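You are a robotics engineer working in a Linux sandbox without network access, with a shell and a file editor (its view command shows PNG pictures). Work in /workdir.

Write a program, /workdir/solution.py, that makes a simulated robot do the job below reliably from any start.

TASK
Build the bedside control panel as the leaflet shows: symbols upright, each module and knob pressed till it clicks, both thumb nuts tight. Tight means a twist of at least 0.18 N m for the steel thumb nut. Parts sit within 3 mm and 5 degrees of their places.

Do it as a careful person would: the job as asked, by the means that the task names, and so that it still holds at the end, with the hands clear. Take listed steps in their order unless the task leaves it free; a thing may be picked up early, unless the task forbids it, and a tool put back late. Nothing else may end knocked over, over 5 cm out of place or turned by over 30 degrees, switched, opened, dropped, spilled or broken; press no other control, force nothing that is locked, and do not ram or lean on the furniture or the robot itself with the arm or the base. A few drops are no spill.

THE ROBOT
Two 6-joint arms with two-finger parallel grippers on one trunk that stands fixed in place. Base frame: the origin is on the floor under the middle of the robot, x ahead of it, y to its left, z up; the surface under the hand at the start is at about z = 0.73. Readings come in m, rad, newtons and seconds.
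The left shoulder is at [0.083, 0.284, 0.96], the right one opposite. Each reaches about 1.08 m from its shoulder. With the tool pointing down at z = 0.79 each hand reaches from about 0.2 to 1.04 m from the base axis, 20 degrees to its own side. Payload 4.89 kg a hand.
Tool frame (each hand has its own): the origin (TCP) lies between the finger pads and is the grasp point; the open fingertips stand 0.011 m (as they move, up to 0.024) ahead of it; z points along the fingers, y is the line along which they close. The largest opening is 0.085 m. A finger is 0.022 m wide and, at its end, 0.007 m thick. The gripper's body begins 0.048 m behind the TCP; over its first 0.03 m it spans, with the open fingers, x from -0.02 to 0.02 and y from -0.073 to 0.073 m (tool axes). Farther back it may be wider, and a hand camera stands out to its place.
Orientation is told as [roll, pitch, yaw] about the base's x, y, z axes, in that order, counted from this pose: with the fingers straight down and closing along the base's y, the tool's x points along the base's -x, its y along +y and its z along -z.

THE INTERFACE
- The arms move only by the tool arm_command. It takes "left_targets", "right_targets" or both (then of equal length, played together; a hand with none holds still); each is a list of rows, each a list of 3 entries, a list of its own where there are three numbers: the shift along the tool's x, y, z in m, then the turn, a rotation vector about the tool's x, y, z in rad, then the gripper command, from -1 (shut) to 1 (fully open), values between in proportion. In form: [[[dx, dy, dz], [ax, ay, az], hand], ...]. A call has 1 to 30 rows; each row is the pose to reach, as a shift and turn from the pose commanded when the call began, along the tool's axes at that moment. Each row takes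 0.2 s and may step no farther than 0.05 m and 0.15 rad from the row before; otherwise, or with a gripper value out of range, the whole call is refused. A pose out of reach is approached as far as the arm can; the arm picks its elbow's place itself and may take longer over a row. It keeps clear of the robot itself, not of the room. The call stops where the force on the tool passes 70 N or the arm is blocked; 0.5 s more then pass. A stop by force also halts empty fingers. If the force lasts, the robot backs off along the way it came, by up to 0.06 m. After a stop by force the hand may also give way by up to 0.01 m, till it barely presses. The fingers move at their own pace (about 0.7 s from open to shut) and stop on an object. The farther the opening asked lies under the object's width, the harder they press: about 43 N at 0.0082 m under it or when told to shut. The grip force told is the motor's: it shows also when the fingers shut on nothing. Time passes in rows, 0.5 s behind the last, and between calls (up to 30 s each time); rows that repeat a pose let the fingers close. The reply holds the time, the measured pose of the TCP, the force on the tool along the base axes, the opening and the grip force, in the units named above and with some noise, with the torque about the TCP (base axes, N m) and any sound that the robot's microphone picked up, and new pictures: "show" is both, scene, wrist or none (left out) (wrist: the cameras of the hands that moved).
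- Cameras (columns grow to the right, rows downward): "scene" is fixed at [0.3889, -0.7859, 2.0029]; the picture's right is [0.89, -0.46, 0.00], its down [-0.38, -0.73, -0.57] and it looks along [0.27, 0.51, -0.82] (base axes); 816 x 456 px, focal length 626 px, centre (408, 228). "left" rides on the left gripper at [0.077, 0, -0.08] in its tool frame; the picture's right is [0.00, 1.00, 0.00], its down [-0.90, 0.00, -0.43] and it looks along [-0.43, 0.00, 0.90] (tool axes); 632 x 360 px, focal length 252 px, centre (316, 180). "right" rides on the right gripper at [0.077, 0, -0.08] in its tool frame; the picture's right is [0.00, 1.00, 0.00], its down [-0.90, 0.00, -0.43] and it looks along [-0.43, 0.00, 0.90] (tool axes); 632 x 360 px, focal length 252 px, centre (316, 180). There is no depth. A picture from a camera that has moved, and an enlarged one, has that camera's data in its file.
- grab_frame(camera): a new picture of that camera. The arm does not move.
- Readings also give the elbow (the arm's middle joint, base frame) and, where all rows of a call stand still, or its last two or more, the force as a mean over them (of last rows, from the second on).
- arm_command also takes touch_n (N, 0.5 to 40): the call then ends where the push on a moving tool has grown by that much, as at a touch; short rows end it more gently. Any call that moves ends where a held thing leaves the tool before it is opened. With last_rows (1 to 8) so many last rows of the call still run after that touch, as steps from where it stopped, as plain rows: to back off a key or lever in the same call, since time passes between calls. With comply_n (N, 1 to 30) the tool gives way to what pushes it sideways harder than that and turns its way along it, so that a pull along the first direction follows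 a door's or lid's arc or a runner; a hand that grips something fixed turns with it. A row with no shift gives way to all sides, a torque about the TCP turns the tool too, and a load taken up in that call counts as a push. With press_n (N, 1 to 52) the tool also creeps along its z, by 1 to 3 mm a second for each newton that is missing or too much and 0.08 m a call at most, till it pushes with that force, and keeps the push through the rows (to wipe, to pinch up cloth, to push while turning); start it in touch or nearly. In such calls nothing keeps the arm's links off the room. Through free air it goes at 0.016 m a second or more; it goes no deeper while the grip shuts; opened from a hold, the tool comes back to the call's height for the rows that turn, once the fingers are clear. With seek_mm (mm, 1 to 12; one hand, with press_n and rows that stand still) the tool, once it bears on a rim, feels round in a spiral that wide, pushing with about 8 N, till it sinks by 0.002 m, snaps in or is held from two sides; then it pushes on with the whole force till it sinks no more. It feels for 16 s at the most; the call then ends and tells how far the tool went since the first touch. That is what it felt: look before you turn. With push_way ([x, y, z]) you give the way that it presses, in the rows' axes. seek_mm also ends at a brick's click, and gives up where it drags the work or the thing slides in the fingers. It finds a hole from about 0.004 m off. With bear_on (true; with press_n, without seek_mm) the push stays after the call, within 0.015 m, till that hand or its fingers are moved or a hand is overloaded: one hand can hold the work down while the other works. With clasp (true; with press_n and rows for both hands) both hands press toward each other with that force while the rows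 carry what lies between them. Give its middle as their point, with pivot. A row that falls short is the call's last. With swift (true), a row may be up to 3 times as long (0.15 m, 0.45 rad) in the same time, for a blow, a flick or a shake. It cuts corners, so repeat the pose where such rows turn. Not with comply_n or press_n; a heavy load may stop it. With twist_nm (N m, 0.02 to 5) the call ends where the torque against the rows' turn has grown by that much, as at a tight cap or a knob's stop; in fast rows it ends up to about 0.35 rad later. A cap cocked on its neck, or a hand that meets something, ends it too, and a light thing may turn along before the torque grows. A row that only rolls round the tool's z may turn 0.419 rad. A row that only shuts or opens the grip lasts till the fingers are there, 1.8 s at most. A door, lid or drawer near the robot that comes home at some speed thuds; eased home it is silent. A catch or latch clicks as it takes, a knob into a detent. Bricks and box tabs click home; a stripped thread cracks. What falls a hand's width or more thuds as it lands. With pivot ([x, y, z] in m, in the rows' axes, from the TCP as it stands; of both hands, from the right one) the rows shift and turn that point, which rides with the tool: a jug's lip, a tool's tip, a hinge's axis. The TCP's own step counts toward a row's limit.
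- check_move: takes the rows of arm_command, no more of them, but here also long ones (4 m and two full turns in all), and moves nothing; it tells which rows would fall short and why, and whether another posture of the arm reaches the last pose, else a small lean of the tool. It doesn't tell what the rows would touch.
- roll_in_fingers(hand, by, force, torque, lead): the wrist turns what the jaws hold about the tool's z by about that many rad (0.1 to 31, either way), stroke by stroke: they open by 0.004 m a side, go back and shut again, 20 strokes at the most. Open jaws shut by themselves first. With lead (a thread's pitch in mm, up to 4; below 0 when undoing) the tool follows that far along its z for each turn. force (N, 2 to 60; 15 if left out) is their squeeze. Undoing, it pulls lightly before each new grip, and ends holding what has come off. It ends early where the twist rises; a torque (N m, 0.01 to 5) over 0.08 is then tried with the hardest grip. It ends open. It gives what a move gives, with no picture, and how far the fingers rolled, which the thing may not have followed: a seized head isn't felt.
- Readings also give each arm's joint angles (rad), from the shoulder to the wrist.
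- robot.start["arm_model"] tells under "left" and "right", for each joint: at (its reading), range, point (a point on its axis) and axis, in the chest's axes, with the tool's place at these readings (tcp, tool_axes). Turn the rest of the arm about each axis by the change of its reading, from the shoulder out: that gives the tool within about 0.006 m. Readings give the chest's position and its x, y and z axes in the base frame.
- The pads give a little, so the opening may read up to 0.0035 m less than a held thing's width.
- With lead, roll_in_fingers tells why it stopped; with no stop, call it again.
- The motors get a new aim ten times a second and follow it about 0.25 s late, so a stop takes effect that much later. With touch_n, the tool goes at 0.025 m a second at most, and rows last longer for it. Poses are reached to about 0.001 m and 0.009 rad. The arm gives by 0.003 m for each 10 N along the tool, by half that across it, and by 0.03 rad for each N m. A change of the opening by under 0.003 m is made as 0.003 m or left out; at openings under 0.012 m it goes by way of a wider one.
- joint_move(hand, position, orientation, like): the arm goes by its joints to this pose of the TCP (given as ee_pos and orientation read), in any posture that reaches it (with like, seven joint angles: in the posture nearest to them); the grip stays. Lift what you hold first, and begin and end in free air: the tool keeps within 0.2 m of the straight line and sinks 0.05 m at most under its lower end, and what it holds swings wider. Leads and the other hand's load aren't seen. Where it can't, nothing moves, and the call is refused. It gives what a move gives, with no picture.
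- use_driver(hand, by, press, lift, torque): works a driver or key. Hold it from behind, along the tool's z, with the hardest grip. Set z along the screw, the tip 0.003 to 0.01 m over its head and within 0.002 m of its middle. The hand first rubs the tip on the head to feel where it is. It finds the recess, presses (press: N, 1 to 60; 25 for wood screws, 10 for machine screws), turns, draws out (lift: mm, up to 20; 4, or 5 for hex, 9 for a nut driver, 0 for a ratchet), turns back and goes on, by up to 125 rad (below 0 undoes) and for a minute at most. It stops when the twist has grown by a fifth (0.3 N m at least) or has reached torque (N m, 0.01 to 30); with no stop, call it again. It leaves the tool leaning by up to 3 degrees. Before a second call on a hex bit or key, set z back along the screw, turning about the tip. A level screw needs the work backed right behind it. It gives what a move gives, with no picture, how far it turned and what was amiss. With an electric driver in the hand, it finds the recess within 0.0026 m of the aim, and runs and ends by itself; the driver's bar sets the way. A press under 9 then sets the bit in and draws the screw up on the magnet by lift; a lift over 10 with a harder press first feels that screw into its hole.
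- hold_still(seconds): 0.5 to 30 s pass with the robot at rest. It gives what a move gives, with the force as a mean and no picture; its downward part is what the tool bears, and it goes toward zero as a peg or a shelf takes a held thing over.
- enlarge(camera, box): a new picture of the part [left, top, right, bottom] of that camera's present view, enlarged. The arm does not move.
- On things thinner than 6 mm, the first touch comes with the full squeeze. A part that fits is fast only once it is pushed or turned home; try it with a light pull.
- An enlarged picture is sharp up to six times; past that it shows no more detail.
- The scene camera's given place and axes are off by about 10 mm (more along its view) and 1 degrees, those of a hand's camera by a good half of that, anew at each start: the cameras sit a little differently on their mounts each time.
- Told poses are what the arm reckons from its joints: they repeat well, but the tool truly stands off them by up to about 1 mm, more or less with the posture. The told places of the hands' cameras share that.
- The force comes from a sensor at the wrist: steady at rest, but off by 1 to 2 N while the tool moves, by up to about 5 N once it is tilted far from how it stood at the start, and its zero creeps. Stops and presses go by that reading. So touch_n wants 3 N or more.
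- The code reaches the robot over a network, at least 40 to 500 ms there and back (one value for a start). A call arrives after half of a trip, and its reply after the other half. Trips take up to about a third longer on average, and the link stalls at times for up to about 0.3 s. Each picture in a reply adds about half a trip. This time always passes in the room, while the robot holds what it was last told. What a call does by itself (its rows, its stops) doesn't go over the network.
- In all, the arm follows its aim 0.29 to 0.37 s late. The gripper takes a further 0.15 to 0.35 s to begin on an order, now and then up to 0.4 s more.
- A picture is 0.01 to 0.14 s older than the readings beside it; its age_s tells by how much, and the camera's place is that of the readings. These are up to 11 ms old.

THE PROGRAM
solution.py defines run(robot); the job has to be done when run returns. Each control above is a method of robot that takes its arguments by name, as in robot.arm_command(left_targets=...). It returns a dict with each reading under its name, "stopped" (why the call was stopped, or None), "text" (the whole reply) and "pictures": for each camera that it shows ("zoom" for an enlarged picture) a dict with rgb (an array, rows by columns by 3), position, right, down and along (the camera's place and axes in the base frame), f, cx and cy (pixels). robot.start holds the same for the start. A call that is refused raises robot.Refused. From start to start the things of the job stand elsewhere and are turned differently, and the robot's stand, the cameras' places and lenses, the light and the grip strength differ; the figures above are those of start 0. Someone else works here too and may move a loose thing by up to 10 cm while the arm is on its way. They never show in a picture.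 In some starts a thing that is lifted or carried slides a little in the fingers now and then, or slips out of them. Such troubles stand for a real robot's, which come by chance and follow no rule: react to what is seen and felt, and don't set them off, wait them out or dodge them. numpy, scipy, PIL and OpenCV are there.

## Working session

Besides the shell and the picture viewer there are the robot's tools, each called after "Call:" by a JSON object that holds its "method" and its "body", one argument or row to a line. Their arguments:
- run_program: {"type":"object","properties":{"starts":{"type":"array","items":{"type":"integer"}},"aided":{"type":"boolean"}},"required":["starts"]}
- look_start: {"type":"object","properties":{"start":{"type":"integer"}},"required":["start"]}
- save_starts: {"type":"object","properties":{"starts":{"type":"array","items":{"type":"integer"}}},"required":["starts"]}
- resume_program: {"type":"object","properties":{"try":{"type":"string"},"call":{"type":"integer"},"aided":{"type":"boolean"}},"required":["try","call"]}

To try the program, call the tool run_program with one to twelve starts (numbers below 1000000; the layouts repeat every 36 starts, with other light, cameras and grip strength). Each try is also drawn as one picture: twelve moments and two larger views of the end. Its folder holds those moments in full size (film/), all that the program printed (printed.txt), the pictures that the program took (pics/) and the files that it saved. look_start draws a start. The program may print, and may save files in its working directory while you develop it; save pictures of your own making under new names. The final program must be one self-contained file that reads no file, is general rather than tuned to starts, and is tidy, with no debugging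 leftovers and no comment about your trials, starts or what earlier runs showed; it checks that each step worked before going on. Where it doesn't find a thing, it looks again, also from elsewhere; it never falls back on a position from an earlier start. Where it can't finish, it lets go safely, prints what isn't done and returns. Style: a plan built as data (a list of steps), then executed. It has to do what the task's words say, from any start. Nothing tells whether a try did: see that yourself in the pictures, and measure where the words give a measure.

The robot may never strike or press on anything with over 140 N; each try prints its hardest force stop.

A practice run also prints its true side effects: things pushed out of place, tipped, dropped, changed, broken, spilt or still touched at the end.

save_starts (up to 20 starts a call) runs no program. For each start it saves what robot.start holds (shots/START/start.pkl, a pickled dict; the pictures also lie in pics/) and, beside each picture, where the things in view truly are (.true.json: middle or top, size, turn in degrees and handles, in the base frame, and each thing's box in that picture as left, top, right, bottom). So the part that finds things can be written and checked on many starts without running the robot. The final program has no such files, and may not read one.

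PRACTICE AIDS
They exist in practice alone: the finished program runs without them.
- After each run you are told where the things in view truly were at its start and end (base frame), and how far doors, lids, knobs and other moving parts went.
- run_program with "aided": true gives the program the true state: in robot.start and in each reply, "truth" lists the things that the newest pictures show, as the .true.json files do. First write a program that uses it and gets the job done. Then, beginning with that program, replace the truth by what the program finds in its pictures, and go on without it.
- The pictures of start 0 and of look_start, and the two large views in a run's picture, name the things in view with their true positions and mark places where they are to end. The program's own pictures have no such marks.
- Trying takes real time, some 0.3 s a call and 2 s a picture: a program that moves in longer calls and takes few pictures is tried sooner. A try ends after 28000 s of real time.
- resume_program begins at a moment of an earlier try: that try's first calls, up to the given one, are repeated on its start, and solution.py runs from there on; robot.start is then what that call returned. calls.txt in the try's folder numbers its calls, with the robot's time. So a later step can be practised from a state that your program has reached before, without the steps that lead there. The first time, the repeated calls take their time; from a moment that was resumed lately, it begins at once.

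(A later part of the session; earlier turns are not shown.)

```bash
cd /workdir; sed -n 420,800p src/main.py
```

```text
        steps, score = grid * span[free] * scale, -0.03 * (grid ** 2).sum(1)
        found = edges_in(views, shape, T, screens)
        for e in found:
            rates = e.rates(axes)[:, free]
            moves = rates @ steps.T
            reach = int(abs(moves).max()) + 2
            contrast = e.contrast(reach)
            match = contrast / (contrast + 2 * Edges.FAINT)
            cell = max(1, int(np.median(abs(rates) @ span[free]) * scale / 3))
            match = cv2.blur(cv2.dilate(match, np.ones((1, cell | 1))), (cell | 1, 1))
            hits = np.take_along_axis(match, np.rint(2 * (moves + reach)).astype(int), 1)
            score += e.weights @ hits / sum(f.weights.sum() for f in found)
        step = np.zeros(6)
        step[free] = steps[score.argmax()]
        T = nudged(T, step, axes)
    return T


def robust_step(rates, offsets, weights, moved, spread):
    """The step that best removes the offsets, outliers aside, while keeping moved + step near zero."""
    step = np.zeros(len(moved))
    for _ in range(3):
        trust = 2 * weights / (1 + ((offsets - rates @ step) / spread) ** 2)
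        step = np.linalg.solve(rates.T * trust @ rates + np.eye(len(moved)), rates.T @ (trust * offsets) - moved)
    return step


def settle(shape, T, views, give, axes=np.eye(3), screens=()):
    """Fits the pose to the nearest edges, held to T by `give`. Returns it and its support, from 0 to 1."""
    start, moved, support = T, np.zeros(6), 0.0
    for reach in (3, 2, 2):
        found = edges_in(views, shape, T, screens)
        if not found:
            return start, 0.0
        offsets, clear = np.hstack([e.nearest(reach) for e in found])
        weights = np.concatenate([e.weights for e in found])
        support = np.average(clear * (abs(offsets) < 1.2), weights=weights)
        moved += robust_step(np.vstack([e.rates(axes) for e in found]) * give, offsets, weights * clear, moved, reach / 3)
        T = nudged(start, moved * give, axes)
    return T, support


def align(shape, T, views, span, slack=0.0, axes=np.eye(3), screens=()):
    return settle(shape, search(shape, T, views, span, axes, screens), views, span + slack, axes, screens)


def calibrate(shape, T, views):
    """Fits the views' shared camera mount together with the shape's pose; returns that pose and its support."""
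    mount = views[0].mount
    give = np.r_[extents((50, 0.02), (50, 0.02), (5, 10)), extents((3, 0.3), (3, 0.3), (3, 0.3))]
    for span, spread in ((16, 8), (8, 3), (4, 1), (0, 0.7), (0, 0.5)):
        guesses = [search(shape, T, [v], extents((span, 0), (span, 0), (0, span / 4))) if span else T for v in views]
        found = [e for v, guess in zip(views, guesses) for e in edges_in([v], shape, guess, ())]
        if not found:
            return T, 0.0
        offsets, clear = np.hstack([e.nearest(2) for e in found])

        def model(x):
            return np.concatenate([e.offsets(nudged(T, x[:6]), mount + x[6:]) for e in found])

        now = model(np.zeros(12))
        rates = np.column_stack([model(x) - now for x in np.diag(give) / 1000]) * 1000
        step = give * robust_step(rates, offsets - now, clear, np.r_[np.zeros(6), mount] / give, spread)
        T, mount[:] = nudged(T, step[:6]), mount + step[6:]
    return settle(shape, T, views, give[:6])


# ---------------------------------------------------------------- finding things

class Grid:
    """Square cells over a part of the table; rows run along x, columns along y."""

    def __init__(self, low, high, cell):
        self.low, self.cell = np.array(low[:2], float), cell
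        self.shape = tuple(np.ceil((np.array(high[:2]) - self.low) / cell).astype(int))

    def index(self, points):
        return np.rint((points[..., :2] - self.low) / self.cell).astype(int)

    def place(self, index):
        return self.low + self.cell * np.asarray(index)

    def outline(self, points):
        """The points' convex outline, as OpenCV draws it."""
        return cv2.convexHull(self.index(points)[:, ::-1].astype(np.int32))

    def points(self, z, every=1):
        flat = self.place(np.stack(np.mgrid[:self.shape[0]:every, :self.shape[1]:every], -1))
        return np.dstack([flat, np.full(flat.shape[:2], z)])


def edge_field(views, grid, z):
    """The views' edges laid onto the level plane z, where those at that height agree, as doubled directions."""
    field, total = np.zeros((*grid.shape, 2), np.float32), np.zeros(grid.shape, np.float32)
    coarse = grid.points(z, 4)
    for view in views:
        camera = view.camera()
        weight = (camera[2, 3] - z) ** 2 / ((coarse - camera[:3, 3]) ** 2).sum(2) ** 2
        usable = weight > 0.05 * weight.max()
        usable[usable] = view.sees(coarse[usable])
        weight = cv2.erode((weight * usable).astype(np.float32), None)
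        if not weight.any():
            continue
        left, top, width, height = cv2.boundingRect((weight > 0).astype(np.uint8))
        window = np.s_[4 * top:4 * (top + height), 4 * left:4 * (left + width)]
        size = total[window].shape[::-1]
        weight = cv2.resize(weight[top:top + height, left:left + width], size)
        lens = np.array([[view.focal, 0, view.centre[0]], [0, view.focal, view.centre[1]], [0, 0, 1]])
        plane = np.column_stack([Y * grid.cell, X * grid.cell, coarse[top, left] - camera[:3, 3]])
        flat = cv2.warpPerspective(view.pixels, lens @ camera[:3, :3].T @ plane, size,
                                   flags=cv2.INTER_LINEAR | cv2.WARP_INVERSE_MAP, borderMode=cv2.BORDER_REPLICATE)
        flat = cv2.GaussianBlur(flat, (0, 0), 0.6)
        dx, dy = cv2.Sobel(flat, -1, 0, 1, scale=1 / 8), cv2.Sobel(flat, -1, 1, 0, scale=1 / 8)
        xx, yy, xy = (np.einsum('ijk,ijk->ij', a, b) / 3 for a, b in ((dx, dx), (dy, dy), (dx, dy)))
        field[window] += np.dstack([xx - yy, 2 * xy]) * (weight / (xx + yy + Edges.FAINT ** 2))[..., None]
        total[window] += weight
    return cv2.GaussianBlur(field / np.maximum(total, 0.1)[..., None], (0, 0), 0.7)


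class Scan:
    """How well the top edges of a shape that rests at `rest` match the views, cell by cell, at the best yaw."""

    def __init__(self, shape, rest, yaws, views, grid):
        self.shape, self.rest, self.grid = shape, rest, grid
        R = rest[:3, :3]
        points, tangents, _ = shape.edges_from(R.T @ [0.01, 0.02, 50])
        points, tangents = points @ R.T, tangents @ R.T
        alike = (abs(points[:, 2, None] - points[:, 2]) < 2 * MM) & (abs(tangents[:, 2]) < 0.5)
        top = alike[(alike.sum(1) * (1 + points[:, 2])).argmax()]
        points, tangents = points[top], tangents[top]
        field = cv2.split(edge_field(views, grid, rest[2, 3] + points[:, 2].mean()))
        half = int(np.linalg.norm(points[:, :2], axis=1).max() / grid.cell) + 2
        self.score, self.yaw = np.zeros(grid.shape, np.float32), np.zeros(grid.shape, np.float32)
        along_x = abs(tangents[:, 0]) > abs(tangents[:, 1])

        def match(points, tangents, yaw):
            cells = tuple(np.rint(points @ turn(yaw * Z).T / grid.cell).astype(int).T[:2] + half)
            doubled = 2 * (np.arctan2(tangents[:, 1], tangents[:, 0]) + yaw)
            total = 0
            for channel, weights in zip(field, (-np.cos(doubled), -np.sin(doubled))):
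                kernel = np.zeros((2 * half + 1,) * 2, np.float32)
                np.add.at(kernel, cells, weights / len(points))
                total = total + cv2.filter2D(channel, -1, kernel, borderType=cv2.BORDER_CONSTANT)
            return np.maximum(total, 0)

        for yaw in np.radians(yaws):
            score = np.sqrt(match(points[along_x], tangents[along_x], yaw) * match(points[~along_x], tangents[~along_x], yaw))
            self.yaw[score > self.score] = yaw
            self.score = np.maximum(self.score, score)

    def best(self, allowed=True):
        """The best score among the allowed cells, and the pose that has it."""
        score = self.score * allowed
        peak = np.unravel_index(score.argmax(), score.shape)
        return score[peak], pose(turn(self.yaw[peak] * Z) @ self.rest[:3, :3], [*self.grid.place(peak), self.rest[2, 3]])


def nearest_views(views, T, count=4):
    seeing = [v for v in views if v.sees(T[None, :3, 3])[0]]
    return sorted(seeing, key=lambda v: np.linalg.norm(v.told[:3, 3] - T[:3, 3]) / v.focal)[:count]


def table_colour(view, T, floor):
    ring = np.array([[*(T[:2, 3] + r * (turn(a * DEG * Z) @ X)[:2]), floor] for a in range(0, 360, 10) for r in (0.04, 0.05, 0.07)])
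    ring = ring[view.sees(ring)]
    if len(ring) < 8:
        return None
    colours = view.sample(view.project(ring)[None])[0] + 1
    level = colours.sum(1)
    return colours[abs(level / np.sort(level)[len(level) * 2 // 3] - 1) < 0.12].mean(0)


def top_colours(shape, T, views, tables):
    """For each uppermost face: whether it is a module's black body, and its colour against the table's."""
    up = np.rint(T[2, :3])
    boxes = shape.boxes[:2]
    levels = boxes[:, 0] @ up + boxes[:, 1] @ abs(up)
    spread = np.array(list(itertools.product(np.linspace(-0.7, 0.7, 6), repeat=3))) * (1 - abs(up)) + up
    found = []
    for i in np.flatnonzero(levels > levels.max() - 2 * MM):
        points = carry(T, boxes[i, 0] + np.unique(spread, axis=0) * boxes[i, 1])
        seen = [(v, table, points[v.sees(points)]) for v, table in zip(views, tables) if table is not None]
        colours = [np.median(v.sample(v.project(p)[None])[0] + 1, 0) / table for v, table, p in seen if len(p) > 5]
        if colours:
            found.append((i < len(boxes) - 1, np.median(np.log(colours), 0)))
    return found


def colour_misfit(seen, expected):
    off = seen - expected
    return math.hypot(off.mean() / 0.12, np.linalg.norm(off - off.mean()) / 0.06)


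def print_match(kind, T, views):
    """How well the part's face shows this kind's print, from -1 to 1; None if no view shows the face."""
    half = kind.sort.half
    reach = half[0] * 0.68 if kind.sort.round else half[0] - 2 * MM
    x, y = np.mgrid[-reach:reach:0.6 * MM, -20 * MM:20 * MM:0.6 * MM].reshape(2, -1)
    wanted = abs(y) < reach if kind.sort.round else np.hypot(x, y) > (12 * MM if kind.sort is DIALS else -1)
    face = np.column_stack([x, y, np.full(len(x), half[2])])[wanted]
    points = carry(T, face)
    sharpness = [v.focal * (T[:3, 2] @ ray) / (ray @ ray) for v in views for ray in [v.told[:3, 3] - points[0]]]
    for i in np.argsort(sharpness)[::-1]:
        seen = views[i].sees(points)
        if sharpness[i] > 400 and seen.mean() > 0.7 and T[:3, 2] @ unit(views[i].told[:3, 3] - points[0]) > 0.35:
            shade = views[i].sample(views[i].project(points[seen])[None])[0].mean(1)
            return float(unit(shade - shade.mean()) @ unit(kind.ink_at(face[seen]) - kind.ink_at(face[seen]).mean()))
    return None


class Part:
    """A loose part: where it lies, and how badly each kind that it could be fits its looks."""
    FLIPS = [np.diag([*signs, 1.0]) for signs in ((1, 1, 1), (-1, -1, 1), (1, -1, -1), (-1, 1, -1))]

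    def __init__(self, kind, T):
        self.kind, self.T, self.misfit = kind, T, {kind: 0.0}
        self.support, self.legible = 1.0, False

    @property
    def sort(self):
        return self.kind.sort

    @property
    def shape(self):
        return self.kind.sort.shape

    def read(self, views, floor):
        """Decides from colours, print and outline what the part is and which way round it lies."""
        kinds = [k for k in SMALL_KINDS if k.sort.half[0] == self.sort.half[0]]
        tables = [table_colour(v, self.T, floor) for v in views]
        give = extents((2, 0.1), (2, 0.1), (0.3, 0.1 if self.sort.round and abs(self.T[2, 2]) > 0.5 else 4))
        readings = []
        for sort, flip in itertools.product(dict.fromkeys(k.sort for k in kinds), self.FLIPS):
            T = sort.rested(self.T @ flip, floor)
            if T[2, 2] < -0.5 and sort.round or flip is self.FLIPS[1] and sort.round:
                continue
            T, support = settle(sort.shape, T, views, give)
            colours = top_colours(sort.shape, T, views, tables)
            for kind in (k for k in kinds if k.sort is sort):
                match = print_match(kind, T, views) if kind.ink is not None else None
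                misfit = sum(colour_misfit(c, BLACK if is_body else kind.colour) for is_body, c in colours)
                misfit += 15 * (1 - support) + (0 if match is None else 10 * (0.3 - match))
                readings.append((misfit, kind, T, support, kind.ink is None or (match or 0) > 0.4))
        self.misfit = {kind: min(r[0] for r in readings if r[1] is kind) for kind in kinds}
        _, self.kind, self.T, self.support, self.legible = min(readings, key=lambda r: r[0])


# The ways in which parts come to rest: a kind that stands for its like, its tilt, and the yaws to try.
LYING, ON_END = turn(-90 * DEG * Y), turn(90 * DEG * X)
RESTS = [(MASTER, LYING, 180), (MASTER, np.eye(3), 180), (MASTER, ON_END, 180), (SOCKET, np.eye(3), 180),
         (SOCKET, LYING, 180), (SOCKET, ON_END, 180), (BLACK_KNOB, np.eye(3), 1), (BLACK_KNOB, LYING, 180)]


def find_parts(views, grid, allowed, floor):
    """The small parts that the views show on the allowed cells."""
    scans = [Scan(kind.sort.shape, kind.sort.rested(pose(R), floor), range(0, yaws, 10), views, grid) for kind, R, yaws in RESTS]
    allowed, parts = allowed.astype(np.uint8), []
    for _ in range(80):
        score, T = max((scan.best(allowed) for scan in scans), key=lambda found: found[0])
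        if score < 0.28:
            break
        centre = tuple(int(i) for i in grid.index(T[:3, 3])[::-1])
        around = cv2.circle(np.zeros_like(allowed), centre, int(16 * MM / grid.cell), 1, -1) & allowed
        near, tried = nearest_views(views, T), []
        for scan, (kind, _, yaws) in zip(scans, RESTS):
            rival, T = scan.best(around)
            if rival > 0.55 * score:
                T, support = align(scan.shape, T, near, extents((3, 0), (3, 0), (0, 8 * (yaws > 1))))
                if support > 0.5:
                    tried.append(Part(kind, T))
                    tried[-1].read(near, floor)
        part = min(tried, key=lambda p: p.misfit[p.kind], default=None)
        if part and part.support > 0.6 and part.misfit[part.kind] < 14:
            parts.append(part)
            cv2.fillConvexPoly(allowed, grid.outline(carry(part.T, CORNERS * (part.sort.half + 14 * MM))), 0)
        cv2.circle(allowed, centre, int(8 * MM / grid.cell), 0, -1)
    return parts


# ---------------------------------------------------------------- the arms

class Trouble(Exception):
    """Something went otherwise than planned; things `near` that point may have moved."""

    def __init__(self, what, near=None):
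        super().__init__(what)
        self.near = None if near is None else np.array(near[:3, 3])


Posture = namedtuple('Posture', 'stretch roll bulk')


class Arm:
    """One arm: its readings, its reach, and its moves and pictures."""
    MAX_STRETCH, MAX_ROLL = 0.808, 2.95
    BALL = np.vstack([np.eye(3), -np.eye(3), unit(CORNERS)])

    def __init__(self, robot, side):
        self.robot, self.side = robot, side
        self.sign = 1 if side == 'right' else -1
        self.root = np.add(robot.start['chest position'], robot.start['arm_model'][side]['point'][0])
        self.rest = pose(DOWN, (0.45, -0.42 * self.sign, 1.0))
        self.mount, self.floor, self.opening = np.zeros(6), TABLE_HEIGHT, MAX_OPENING
        self.load, self.load_pose, self.load_width = None, None, None
        self._note(robot.start)

    def _note(self, reply):
        roll, pitch, yaw = reply[self.side + '_orientation']
        self.T = pose(turn(yaw * Z) @ turn(pitch * Y) @ turn(roll * X) @ DOWN, reply[self.side + '_ee_pos'])
        self.width, self.twist = reply[self.side + '_width'], reply[self.side + '_torque'][2]
        self.stopped, self.heard = reply.get('stopped'), str(reply.get('heard') or '')

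    def posture(self, T):
        """The arm with its tool at T, or None where that is out of reach."""
        along = T[:3, 2]
        wrist = T[:3, 3] - TOOL_LENGTH * along - self.root
        radius = math.hypot(wrist[0], wrist[1])
        if radius < 0.2:
            return None
        pan = math.atan2(wrist[1], wrist[0]) - self.sign * math.asin(WRIST_OFFSET / radius)
        ahead, aside = np.array([math.cos(pan), math.sin(pan), 0]), np.array([-math.sin(pan), math.cos(pan), 0])
        link = unit(np.cross(along, aside))
        knee = wrist - WRIST_LINK * link
        stretch = math.hypot(knee @ ahead, knee[2])
        roll = self.sign * math.atan2(np.cross(T[:3, 0], link) @ along, -link @ T[:3, 0])
        if not 0.24 < stretch < self.MAX_STRETCH or abs(roll) > self.MAX_ROLL or abs(pan) > 1.05 or abs(along @ aside) > 0.9:
            return None
        forearm_end = knee - self.sign * WRIST_OFFSET * aside
        joints = np.array([wrist, (wrist + knee) / 2, knee, (knee + forearm_end) / 2, forearm_end]) + self.root
        return Posture(stretch, roll, (joints[:, None] + 0.06 * self.BALL).reshape(-1, 3))

    def points(self, opening=None):
        """The hand and its load, in the tool frame."""
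        hand = hand_points(round((self.load_width if self.load else opening or self.opening) / MM))
        return np.vstack([hand, carry(self.load_pose, self.load.sort.skin)]) if self.load else hand

    def aloft(self, T, points=None):
        """T, raised until hand and load clear all the low things on the table."""
        lowest = ((self.points() if points is None else points) @ T[2, :3]).min() + T[2, 3]
        return shifted(T, Z * max(0, self.floor + TRAVEL_HEIGHT - lowest))

    def command(self, rows, **options):
        grip = float(np.clip(2 * self.opening / MAX_OPENING - 1, -1, 1))
        rows = [[[float(v) for v in shift], [float(v) for v in spin], grip] for shift, spin in rows]
        try:
            self._note(self.robot.arm_command(**{self.side + '_targets': rows}, **options))
        except self.robot.Refused as refusal:
            raise Trouble(f'a move was refused ({refusal})')
        if self.load and self.width < self.load_width - 4 * MM:
            name, self.load = self.load.kind.name, None
            raise Trouble(f'the {name} slipped out of the fingers', self.T)

    def row(self, T):
        relative = inverse(self.T) @ T
        return relative[:3, 3], turn_vector(relative)

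    def follow(self, poses):
        """Moves through close-set poses in free air, as fast as the rows allow."""
        poses = list(poses)
        goal = poses[-1]
        while poses:
            rows, last = [], (np.zeros(3), np.zeros(3))
            while poses and len(rows) < 28 and np.linalg.norm(last[1]) < 2.8:
                row = self.row(poses.pop(0))
                while poses:
                    farther = self.row(poses[0])
                    if np.linalg.norm(farther[0] - last[0]) > 0.048 or np.linalg.norm(farther[1] - last[1]) > 0.145:
                        break
                    row, _ = farther, poses.pop(0)
                rows.append(last := row)
            self.command(rows + [last] * (not poses))
            if self.stopped:
                raise Trouble(f'the {self.side} arm was stopped ({self.stopped})', self.T)
        distance, angle = gap(self.T, goal)
        if distance > 0.015 or angle > 0.08:
            raise Trouble(f'the {self.side} arm fell short')

    def go(self, T):
        self.follow(glide(self.T, T, False))

    def lift(self):
```

```bash
cd /workdir; sed -n 800,1180p src/main.py
```

```text
    def lift(self):
        """Straight up to the travelling height."""
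        above = self.aloft(self.T)
        if above[2, 3] > self.T[2, 3] + 3 * MM:
            self.go(above)

    def lower(self, T, touch):
        """Sideways to above T, then down to it unless it touches before; returns how far above T it ends."""
        drop = max(self.T[2, 3] - T[2, 3], MM)
        slow = min(drop, 10 * MM)
        heights = [*np.linspace(drop, slow, min(18, int((drop - slow) / 0.005) + 1)), *np.linspace(slow, 0, 8)[1:], 0]
        self.command([self.row(shifted(T, Z * h)) for h in heights], touch_n=touch)
        return self.T[2, 3] - T[2, 3]

    def press(self, force, seek=None):
        """Pushes straight down; tells whether something clicked."""
        options = {'seek_mm': seek} if seek else {}
        self.command([(np.zeros(3), np.zeros(3))] * (3 if seek else 10), press_n=force,
                     push_way=(-self.T[2, :3]).tolist(), **options)
        return 'snap' in self.heard or 'click' in self.heard

    def set_opening(self, opening):
        self.opening = opening
        self.command([(np.zeros(3), np.zeros(3))])

    def let_go(self):
        part, self.load = self.load, None
        part.T = self.T @ self.load_pose
        self.set_opening(self.load_width + 8 * MM)
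        return part

    def look(self, at=None, zoom=1):
        """A new picture, if asked enlarged around a point."""
        if zoom == 1:
            picture = self.robot.grab_frame(camera=self.side)['pictures'][self.side]
        else:
            whole = self.robot.start['pictures'][self.side]
            size = np.array(whole['rgb'].shape[1::-1])
            ray = carry(inverse(self.T), at) - CAMERA_AT
            pixel = size / 2 + whole['f'] * np.array([ray[1], ray @ np.cross(CAMERA_LOOKS, Y)]) / (ray @ CAMERA_LOOKS)
            corner = np.clip(pixel - size / zoom / 2, 0, size - size / zoom)
            picture = self.robot.enlarge(camera=self.side, box=[*corner.tolist(), *(corner + size / zoom).tolist()])['pictures']['zoom']
        return View(picture, self.mount, [(self.T, finger_boxes(max(self.width, 0)) + [[0], [1.5 * MM]])])

    def load_screen(self):
        return [(self.T @ self.load_pose, self.load.shape.boxes + [[0], [1.5 * MM]])] if self.load else []


# ---------------------------------------------------------------- the room

class Room:
    """What is known to stand on the table."""

    def __init__(self):
        self.floor = TABLE_HEIGHT
        self.table = self.leaflet = self.base = None
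        self.panel = BASE
        self.loose, self.fitted = [], []

    def seat(self, step, yaw=0):
        return self.base @ pose(turn(yaw * DEG * Z), step.seat)

    def fit(self, step):
        if step.kind.sort.rim == SWITCHES.rim:
            self.panel = self.panel.joined(step.kind.sort.shape, step.seat)
        else:
            self.fitted.append(step)

    def things(self, without=()):
        """Shapes and poses of all that stands here, but for the parts and shapes in `without`."""
        found = [(LEAFLET, self.leaflet), (self.panel, self.base)]
        found += [(step.kind.sort.shape, self.seat(step)) for step in self.fitted]
        found += [(part.shape, part.T) for part in self.loose if part not in without]
        return [(shape, T) for shape, T in found if T is not None and shape not in without]

    def screens(self, around, without=()):
        return [(T, shape.boxes) for shape, T in self.things(without)
                if shape is not LEAFLET and gap(T, around)[0] < 0.25]

    def on_table(self, points, margin):
        return (abs(carry(inverse(self.table), points)[..., :2]) < np.array([0.4, 0.575]) - margin).all(-1)


class Relief:
    """The room as a height map, to tell where an arm has room."""
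    GRID = Grid((-0.1, -0.9), (1.5, 0.9), 2 * MM)

    def __init__(self, room, without=()):
        self.heights = np.zeros(self.GRID.shape, np.float32)
        boxes = [carry(T, corners) for shape, T in room.things(without) for corners in shape.corners()]
        if room.table is not None:
            boxes.append(carry(room.table, [0, 0.875, 0] + CORNERS * [0.9, 0.19, 2]))  # the wall at the table's left
        for corners in sorted(boxes, key=lambda c: c[:, 2].max()):
            cv2.fillConvexPoly(self.heights, self.GRID.outline(corners), float(corners[:, 2].max() - room.floor))
        self.tight = cv2.dilate(self.heights, cv2.getStructuringElement(cv2.MORPH_ELLIPSE, (5, 5))) + 0.5 * MM
        self.ample = cv2.dilate(self.tight, cv2.getStructuringElement(cv2.MORPH_ELLIPSE, (9, 9)))
        self.ample[self.ample > 2 * MM] += 4 * MM

    def cells(self, points):
        return tuple(np.clip(self.GRID.index(points), 0, np.array(self.GRID.shape) - 1).T)

    def strain(self, arm, T, points):
        """How awkward this tool pose is; infinite where it is out of reach or meets something."""
        posture = arm.posture(T)
        if posture is None:
            return math.inf
        points = np.vstack([carry(T, points), posture.bulk])
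        cells, heights = self.cells(points), points[:, 2] - arm.floor
        other_hand = arm.rest[:3, 3] * [1, -1, 1]
        beside = (np.linalg.norm(points[:, :2] - other_hand[:2], axis=1) < 0.13) & (points[:, 2] > other_hand[2] - 0.05)
        if (heights < self.tight[cells]).any() or beside.any():
            return math.inf
        return (1.5 * (heights < self.ample[cells]).any() + 30 * max(0, posture.stretch - 0.77)
                + 2 * max(0, abs(posture.roll) - 2.6))

    def strain_down(self, arm, T, points):
        """The same for a pose that is reached straight from above."""
        strain = self.strain(arm, T, points)
        return strain if strain < math.inf and arm.posture(arm.aloft(T, points)) else math.inf

    def clearance(self, points):
        return cv2.distanceTransform((self.heights < 2 * MM).astype(np.uint8), cv2.DIST_L2, 3)[self.cells(points)] * self.GRID.cell

    def route(self, arm, goal, points):
        """Close-set poses from the arm's pose to the goal, clear of everything; None if none is found."""
        def leg(start, end):
            for long_way in (False, True):
                poses = [arm.aloft(T, points) for T in glide(start, end, long_way)]
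                if all(self.strain(arm, T, points) < math.inf for T in poses[2:]):
                    return poses
            return None

        poses = leg(arm.T, goal)
        middle = (arm.T[:3, 3] + goal[:3, 3]) / 2
        for x, yaw in itertools.product((0.12, 0.25), (0, 90, -90, 150, -150)):
            if poses:
                break
            via = pose(turn(yaw * DEG * Z) @ DOWN, (max(middle[0] - x, 0.48), np.clip(middle[1], -0.35, 0.3), arm.floor + 0.15))
            first = leg(arm.T, via)
            second = first and leg(via, goal)
            poses = second and first + second
        return poses


# ---------------------------------------------------------------- grips

# `hold` is the tool's pose in the part's frame; `up` is the part's axis that is to point up afterwards.
Grip = namedtuple('Grip', 'cost arm hold width up')
SPARE_OPENING = 10 * MM


def tool_hold(tips, along, closing, width):
    return pose(np.column_stack([np.cross(closing, along), closing, along]), tips - fingertip(width) * along)


def upright_holds(part):
    """The ways to hold an upright part for fitting it."""
    sort = part.sort
    width = 2 * sort.half[1]
    return [(tool_hold(sort.tips * Z, -Z, turn(yaw * DEG * Z) @ Y, width), width)
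            for yaw in range(0, 360, 20 if sort.round else 180)]


def carrying_holds(part):
    """The ways to hold a small part so that it can be set down again, as it lies or tipped by a quarter turn."""
    half, up = part.sort.half, np.rint(part.T[2, :3])
    closings = [sign * axis for axis in np.eye(3) if not axis @ up for sign in (1, -1)]
    if part.sort.round and up[2]:
        closings = [turn(yaw * DEG * Z) @ Y for yaw in range(0, 360, 30)]
    for closing, lean in itertools.product(closings, np.arange(-60, 61, 7.5)):
        along = turn(lean * DEG * closing) @ -up
        width = 2 * (half[1] if part.sort.round and not closing[2] else abs(closing) @ half)
        for new_up in (up, np.cross(closing, up), np.cross(up, closing)):
            if along @ new_up < -0.49 and not (part.sort.round and up[2] > 0 and new_up[2] < 0.5):
                finger = 11 * MM * np.cross(closing, along)
                depth = min((np.linalg.norm(half * u) - abs(finger @ u) - 3 * MM) / -(along @ u) for u in (up, new_up))
                if depth > -4 * MM:
                    yield tool_hold(min(depth, 6 * MM) * along, along, closing, width), width, new_up


def effort(arm, T):
    distance, angle = gap(arm.T, T)
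    return 0.3 * distance + 0.15 * angle


def resting_poses(sort, up, at, floor):
    """A part's poses at this spot with that axis up."""
    level = unit(np.cross(up, Z if abs(up[2]) < 0.5 else X))
    R = np.array([level, np.cross(up, level), up])
    return [sort.rested(pose(turn(yaw * DEG * Z) @ R, at), floor) for yaw in range(0, 360, 20)]


# ---------------------------------------------------------------- the work

Step = namedtuple('Step', 'action kind seat')


class Worker:
    ATTEMPTS = 12

    def __init__(self, robot):
        self.robot, self.room = robot, Room()
        self.arms = [Arm(robot, side) for side in HANDS]
        self.todo = []

    # ---- moving

    def use(self, arm):
        """Clears the way for this arm by resting the other one."""
        other = next(a for a in self.arms if a is not arm)
        if gap(other.T, other.rest)[0] > 0.03:
            self.travel(other, other.rest, rest_other=False)

    def travel(self, arm, goal, opening=None, rest_other=True):
        """Goes to the goal, or to the travelling height above it."""
        if rest_other:
            self.use(arm)
        arm.lift()
        points = np.vstack([arm.points(), arm.points(opening)])
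        poses = Relief(self.room).route(arm, arm.aloft(goal, arm.points(opening)), points)
        if not poses:
            raise Trouble(f'no clear way for the {arm.side} arm')
        arm.opening = opening or arm.opening
        arm.follow(poses)

    # ---- looking

    def look_from(self, arm, T):
        """A view from T, drawn back toward the robot as far as the reach needs."""
        relief = Relief(self.room)
        for back in np.arange(0, 0.2, 0.02):
            if relief.strain(arm, shifted(T, -X * back), arm.points(MAX_OPENING)) < 1:
                self.travel(arm, shifted(T, -X * back), MAX_OPENING)
                return [arm.look()]
        return []

    def look_around(self, arm, target, tilts, distance):
        """Views of a point at about these tilts from the vertical, from sides as different as can be reached."""
        relief, taken, views = Relief(self.room), [], []
        opening = None if arm.load else MAX_OPENING
        for wanted in tilts:
            options = []
            for yaw, tilt, away in itertools.product(range(0, 360, 20), range(0, 61, 12), (distance, distance + 0.07)):
                R = turn(yaw * DEG * Z) @ turn((CAMERA_TILT - tilt) * DEG * Y) @ DOWN
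                T = arm.aloft(pose(R, target - R @ (away * CAMERA_LOOKS + CAMERA_AT)))
                novelty = min([gap(T, other)[1] for other in taken] + [1.6])
                cost = abs(tilt - wanted) / 20 + 10 * (away - distance) - 1.5 * novelty + effort(arm, T)
                options.append((cost + relief.strain(arm, T, arm.points(opening)), T))
            cost, T = min(options, key=lambda option: option[0])
            if cost < math.inf:
                self.travel(arm, T, opening)
                taken.append(T)
                views.append(arm.look())
                views[-1].screens += arm.load_screen()
        return views

    def sweep(self, arm, rows):
        """Views of this arm's side of the table, row by row: (x, lean in degrees)."""
        columns = [0.37, 0.1] if arm.side == 'left' else [-0.4, -0.1]
        return [view for i, (x, lean) in enumerate(rows) for y in columns[::(-1) ** i]
                for view in self.look_from(arm, pose(turn(lean * DEG * Y) @ DOWN, (x, y, 1.0)))]

    def sweep_table(self, arm):
        near = self.room.table[0, 3] - 0.4
        return self.sweep(arm, [(max(near + 0.17, 0.42), 0), (near + 0.34, -5), (near + 0.49, -14)])

    def locate(self, shape, views, yaws, cell, allowed=lambda points: True):
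        """The best match of a big flat shape anywhere ahead of the robot."""
        grid = Grid((0.15, -0.75), (1.35, 0.7), cell)
        scan = Scan(shape, pose(at=Z * self.room.floor), yaws, views, grid)
        return scan.best(allowed(grid.points(self.room.floor)))[1]

    def find_base(self, views):
        room = self.room
        T = self.locate(room.panel, views, range(0, 360, 3), 3 * MM, lambda points: room.on_table(points, 0.06))
        found = [align(room.panel, T @ flip, nearest_views(views, T), extents((8, 0), (8, 0), (0, 3)), extents((0, 0.02), (0, 0.02), (3, 0)))
                 for flip in Part.FLIPS[:2]]
        T, support = max(found, key=lambda f: f[1])
        if support < 0.4:
            raise Trouble('the base is not to be seen')
        room.base = T

    def find_leaflet(self, views):
        room = self.room
        behind = lambda points: (abs(carry(inverse(room.table), points)[..., :2] - [0.28, 0]) < [0.08, 0.25]).all(-1)
        T = self.locate(LEAFLET, views, np.arange(-15, 16, 1.5), 4 * MM, behind)
        T, _ = align(SHEET, T @ SHEET_ON_LEAFLET, views, extents((20, 0), (60, 0), (0, 4)), extents((0, 0.1), (0, 0.1), (1, 0)))
        room.leaflet = T @ inverse(SHEET_ON_LEAFLET)

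    def find_plate(self, views):
        room = self.room
        clear = lambda points: room.on_table(points, 0.04) & (np.linalg.norm(points - room.base[:3, 3], axis=-1) > 0.14)
        T = self.locate(PLATE, views, range(0, 180, 2), 3 * MM, clear)
        T, support = align(PLATE, T, nearest_views(views, T), extents((6, 0), (6, 0), (0, 2)), extents((0, 0.02), (0, 0.02), (1, 0)))
        if support > 0.6:
            room.loose.append(Part(FACE_PLATE, T))

    def take_stock(self, views, around=None):
        """Drops the known parts that these views don't bear out, and adds those that are new."""
        room = self.room
        for part in list(room.loose):
            near = nearest_views(views, part.T)
            if near and (around is None or np.linalg.norm(part.T[:2, 3] - around[:2]) < 0.15 + part.sort.half[0]):
                T, support = align(part.shape, part.T, near, extents((4, 0), (4, 0), (0, 0 if part.sort.round else 6)),
                                   extents((0, 0.02), (0, 0.02), (0.5, 0.02)), screens=room.screens(part.T, [part]))
                part.T = T
                if support < 0.62:
                    room.loose.remove(part)
        wanted = [step.kind for step in self.todo]
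        if FACE_PLATE in wanted and not any(p.kind is FACE_PLATE for p in room.loose + [a.load for a in self.arms if a.load]):
            self.find_plate(views)
        middle, half = (room.table[:2, 3], [0.4, 0.575]) if around is None else (around[:2], 0.17)
        grid = Grid(middle - half, middle + half, 1.8 * MM)
        points = grid.points(room.floor)
        allowed = room.on_table(points, 0.012) & (Relief(room).clearance(points).T > 9 * MM)
        for shape, T in room.things():
            if shape is PLATE:
                allowed &= (abs(carry(inverse(T), points)[..., :2]) > [0.14, 0.08]).any(-1)
        room.loose += find_parts(views, grid, allowed, room.floor)

    def survey(self):
        """Finds table, leaflet and base, calibrates both cameras on the base, and finds the parts."""
        room, (left, right) = self.room, self.arms
        views = {arm: self.sweep(arm, [(0.46, CAMERA_TILT)]) for arm in (left, right)}
        room.table = self.locate(TABLE, views[left] + views[right], range(-6, 7), 5 * MM)
        for arm in (right, left):
            views[arm] += self.sweep_table(arm)
        self.find_leaflet(views[left] + views[right])
        self.find_base(views[right])
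        for arm in (left, right):
            close = self.look_around(arm, room.base[:3, 3] + FRAME_TOP * MM * Z, (24, 0, 48, 0, 48), 0.22)
            T, support = calibrate(room.panel, room.base, close)
            if support < 0.75:
                raise Trouble(f'the {arm.side} camera could not be calibrated on the base')
            room.base, arm.floor = T, T[2, 3]
            views[arm] += close
        room.floor = (left.floor + right.floor) / 2
        views = views[left] + views[right]
        room.table = self.locate(TABLE, views, range(-6, 7), 4 * MM)
        self.find_leaflet(views)
        self.take_stock(views)

    def search_table(self):
        self.take_stock([view for arm in self.arms for view in self.sweep_table(arm)])

    def look_again(self, arm, point):
        point = np.array([*point[:2], self.room.floor])
        self.take_stock(self.look_around(arm, point, (12, 24, 12), 0.3), point)

    def find(self, kind):
        """The loose part that is to serve as this kind; all kinds still to fit share out the parts by their looks."""
        wanted = [step.kind for step in self.todo if step.kind]
        for searched in (False, True):
            loose = self.room.loose
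            misfits = np.array([[part.misfit.get(k, 1e3) for k in wanted] for part in loose]).reshape(-1, len(wanted))
            mine = [loose[i] for i, j in zip(*linear_sum_assignment(np.minimum(misfits, 20))) if wanted[j] is kind and misfits[i, j] < 20]
            if mine:
                return min(mine, key=lambda part: min(effort(arm, part.T) for arm in self.arms) - 2 * part.T[2, 2])
            if not searched:
                self.search_table()
        raise Trouble(f'the {kind.name} is not to be seen')

    def inspect(self, arm, part):
        """Measures and reads a part from just above; tells whether it lies as was thought."""
        before, kind = part.T, part.kind
        small = kind is not FACE_PLATE
        view = arm.look(part.T[:3, 3], 2 if small else 1)
        view.screens += self.room.screens(part.T, [part])
        spin = 0 if part.sort.round and abs(part.T[2, 2]) > 0.5 else 10 if small else 3
        part.T, part.support = align(part.shape, part.sort.rested(part.T, arm.floor), [view], extents((7, 0), (7, 0), (0, spin)),
                                     extents((0, 0.02), (0, 0.02), (0.3, 0.02)))
        if small and part.support > 0.45:
            part.read([view], arm.floor)
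        if part.support < 0.6:
            self.room.loose.remove(part)
            raise Trouble(f'the {kind.name} is no longer where it was', before)
        distance, angle = gap(before, part.T)
        return part.kind is kind and distance < 6 * MM and angle < 8 * DEG

    def measure_load(self, arm):
        """Measures how the load sits in the fingers; it can have slid or swung between the pads."""
```

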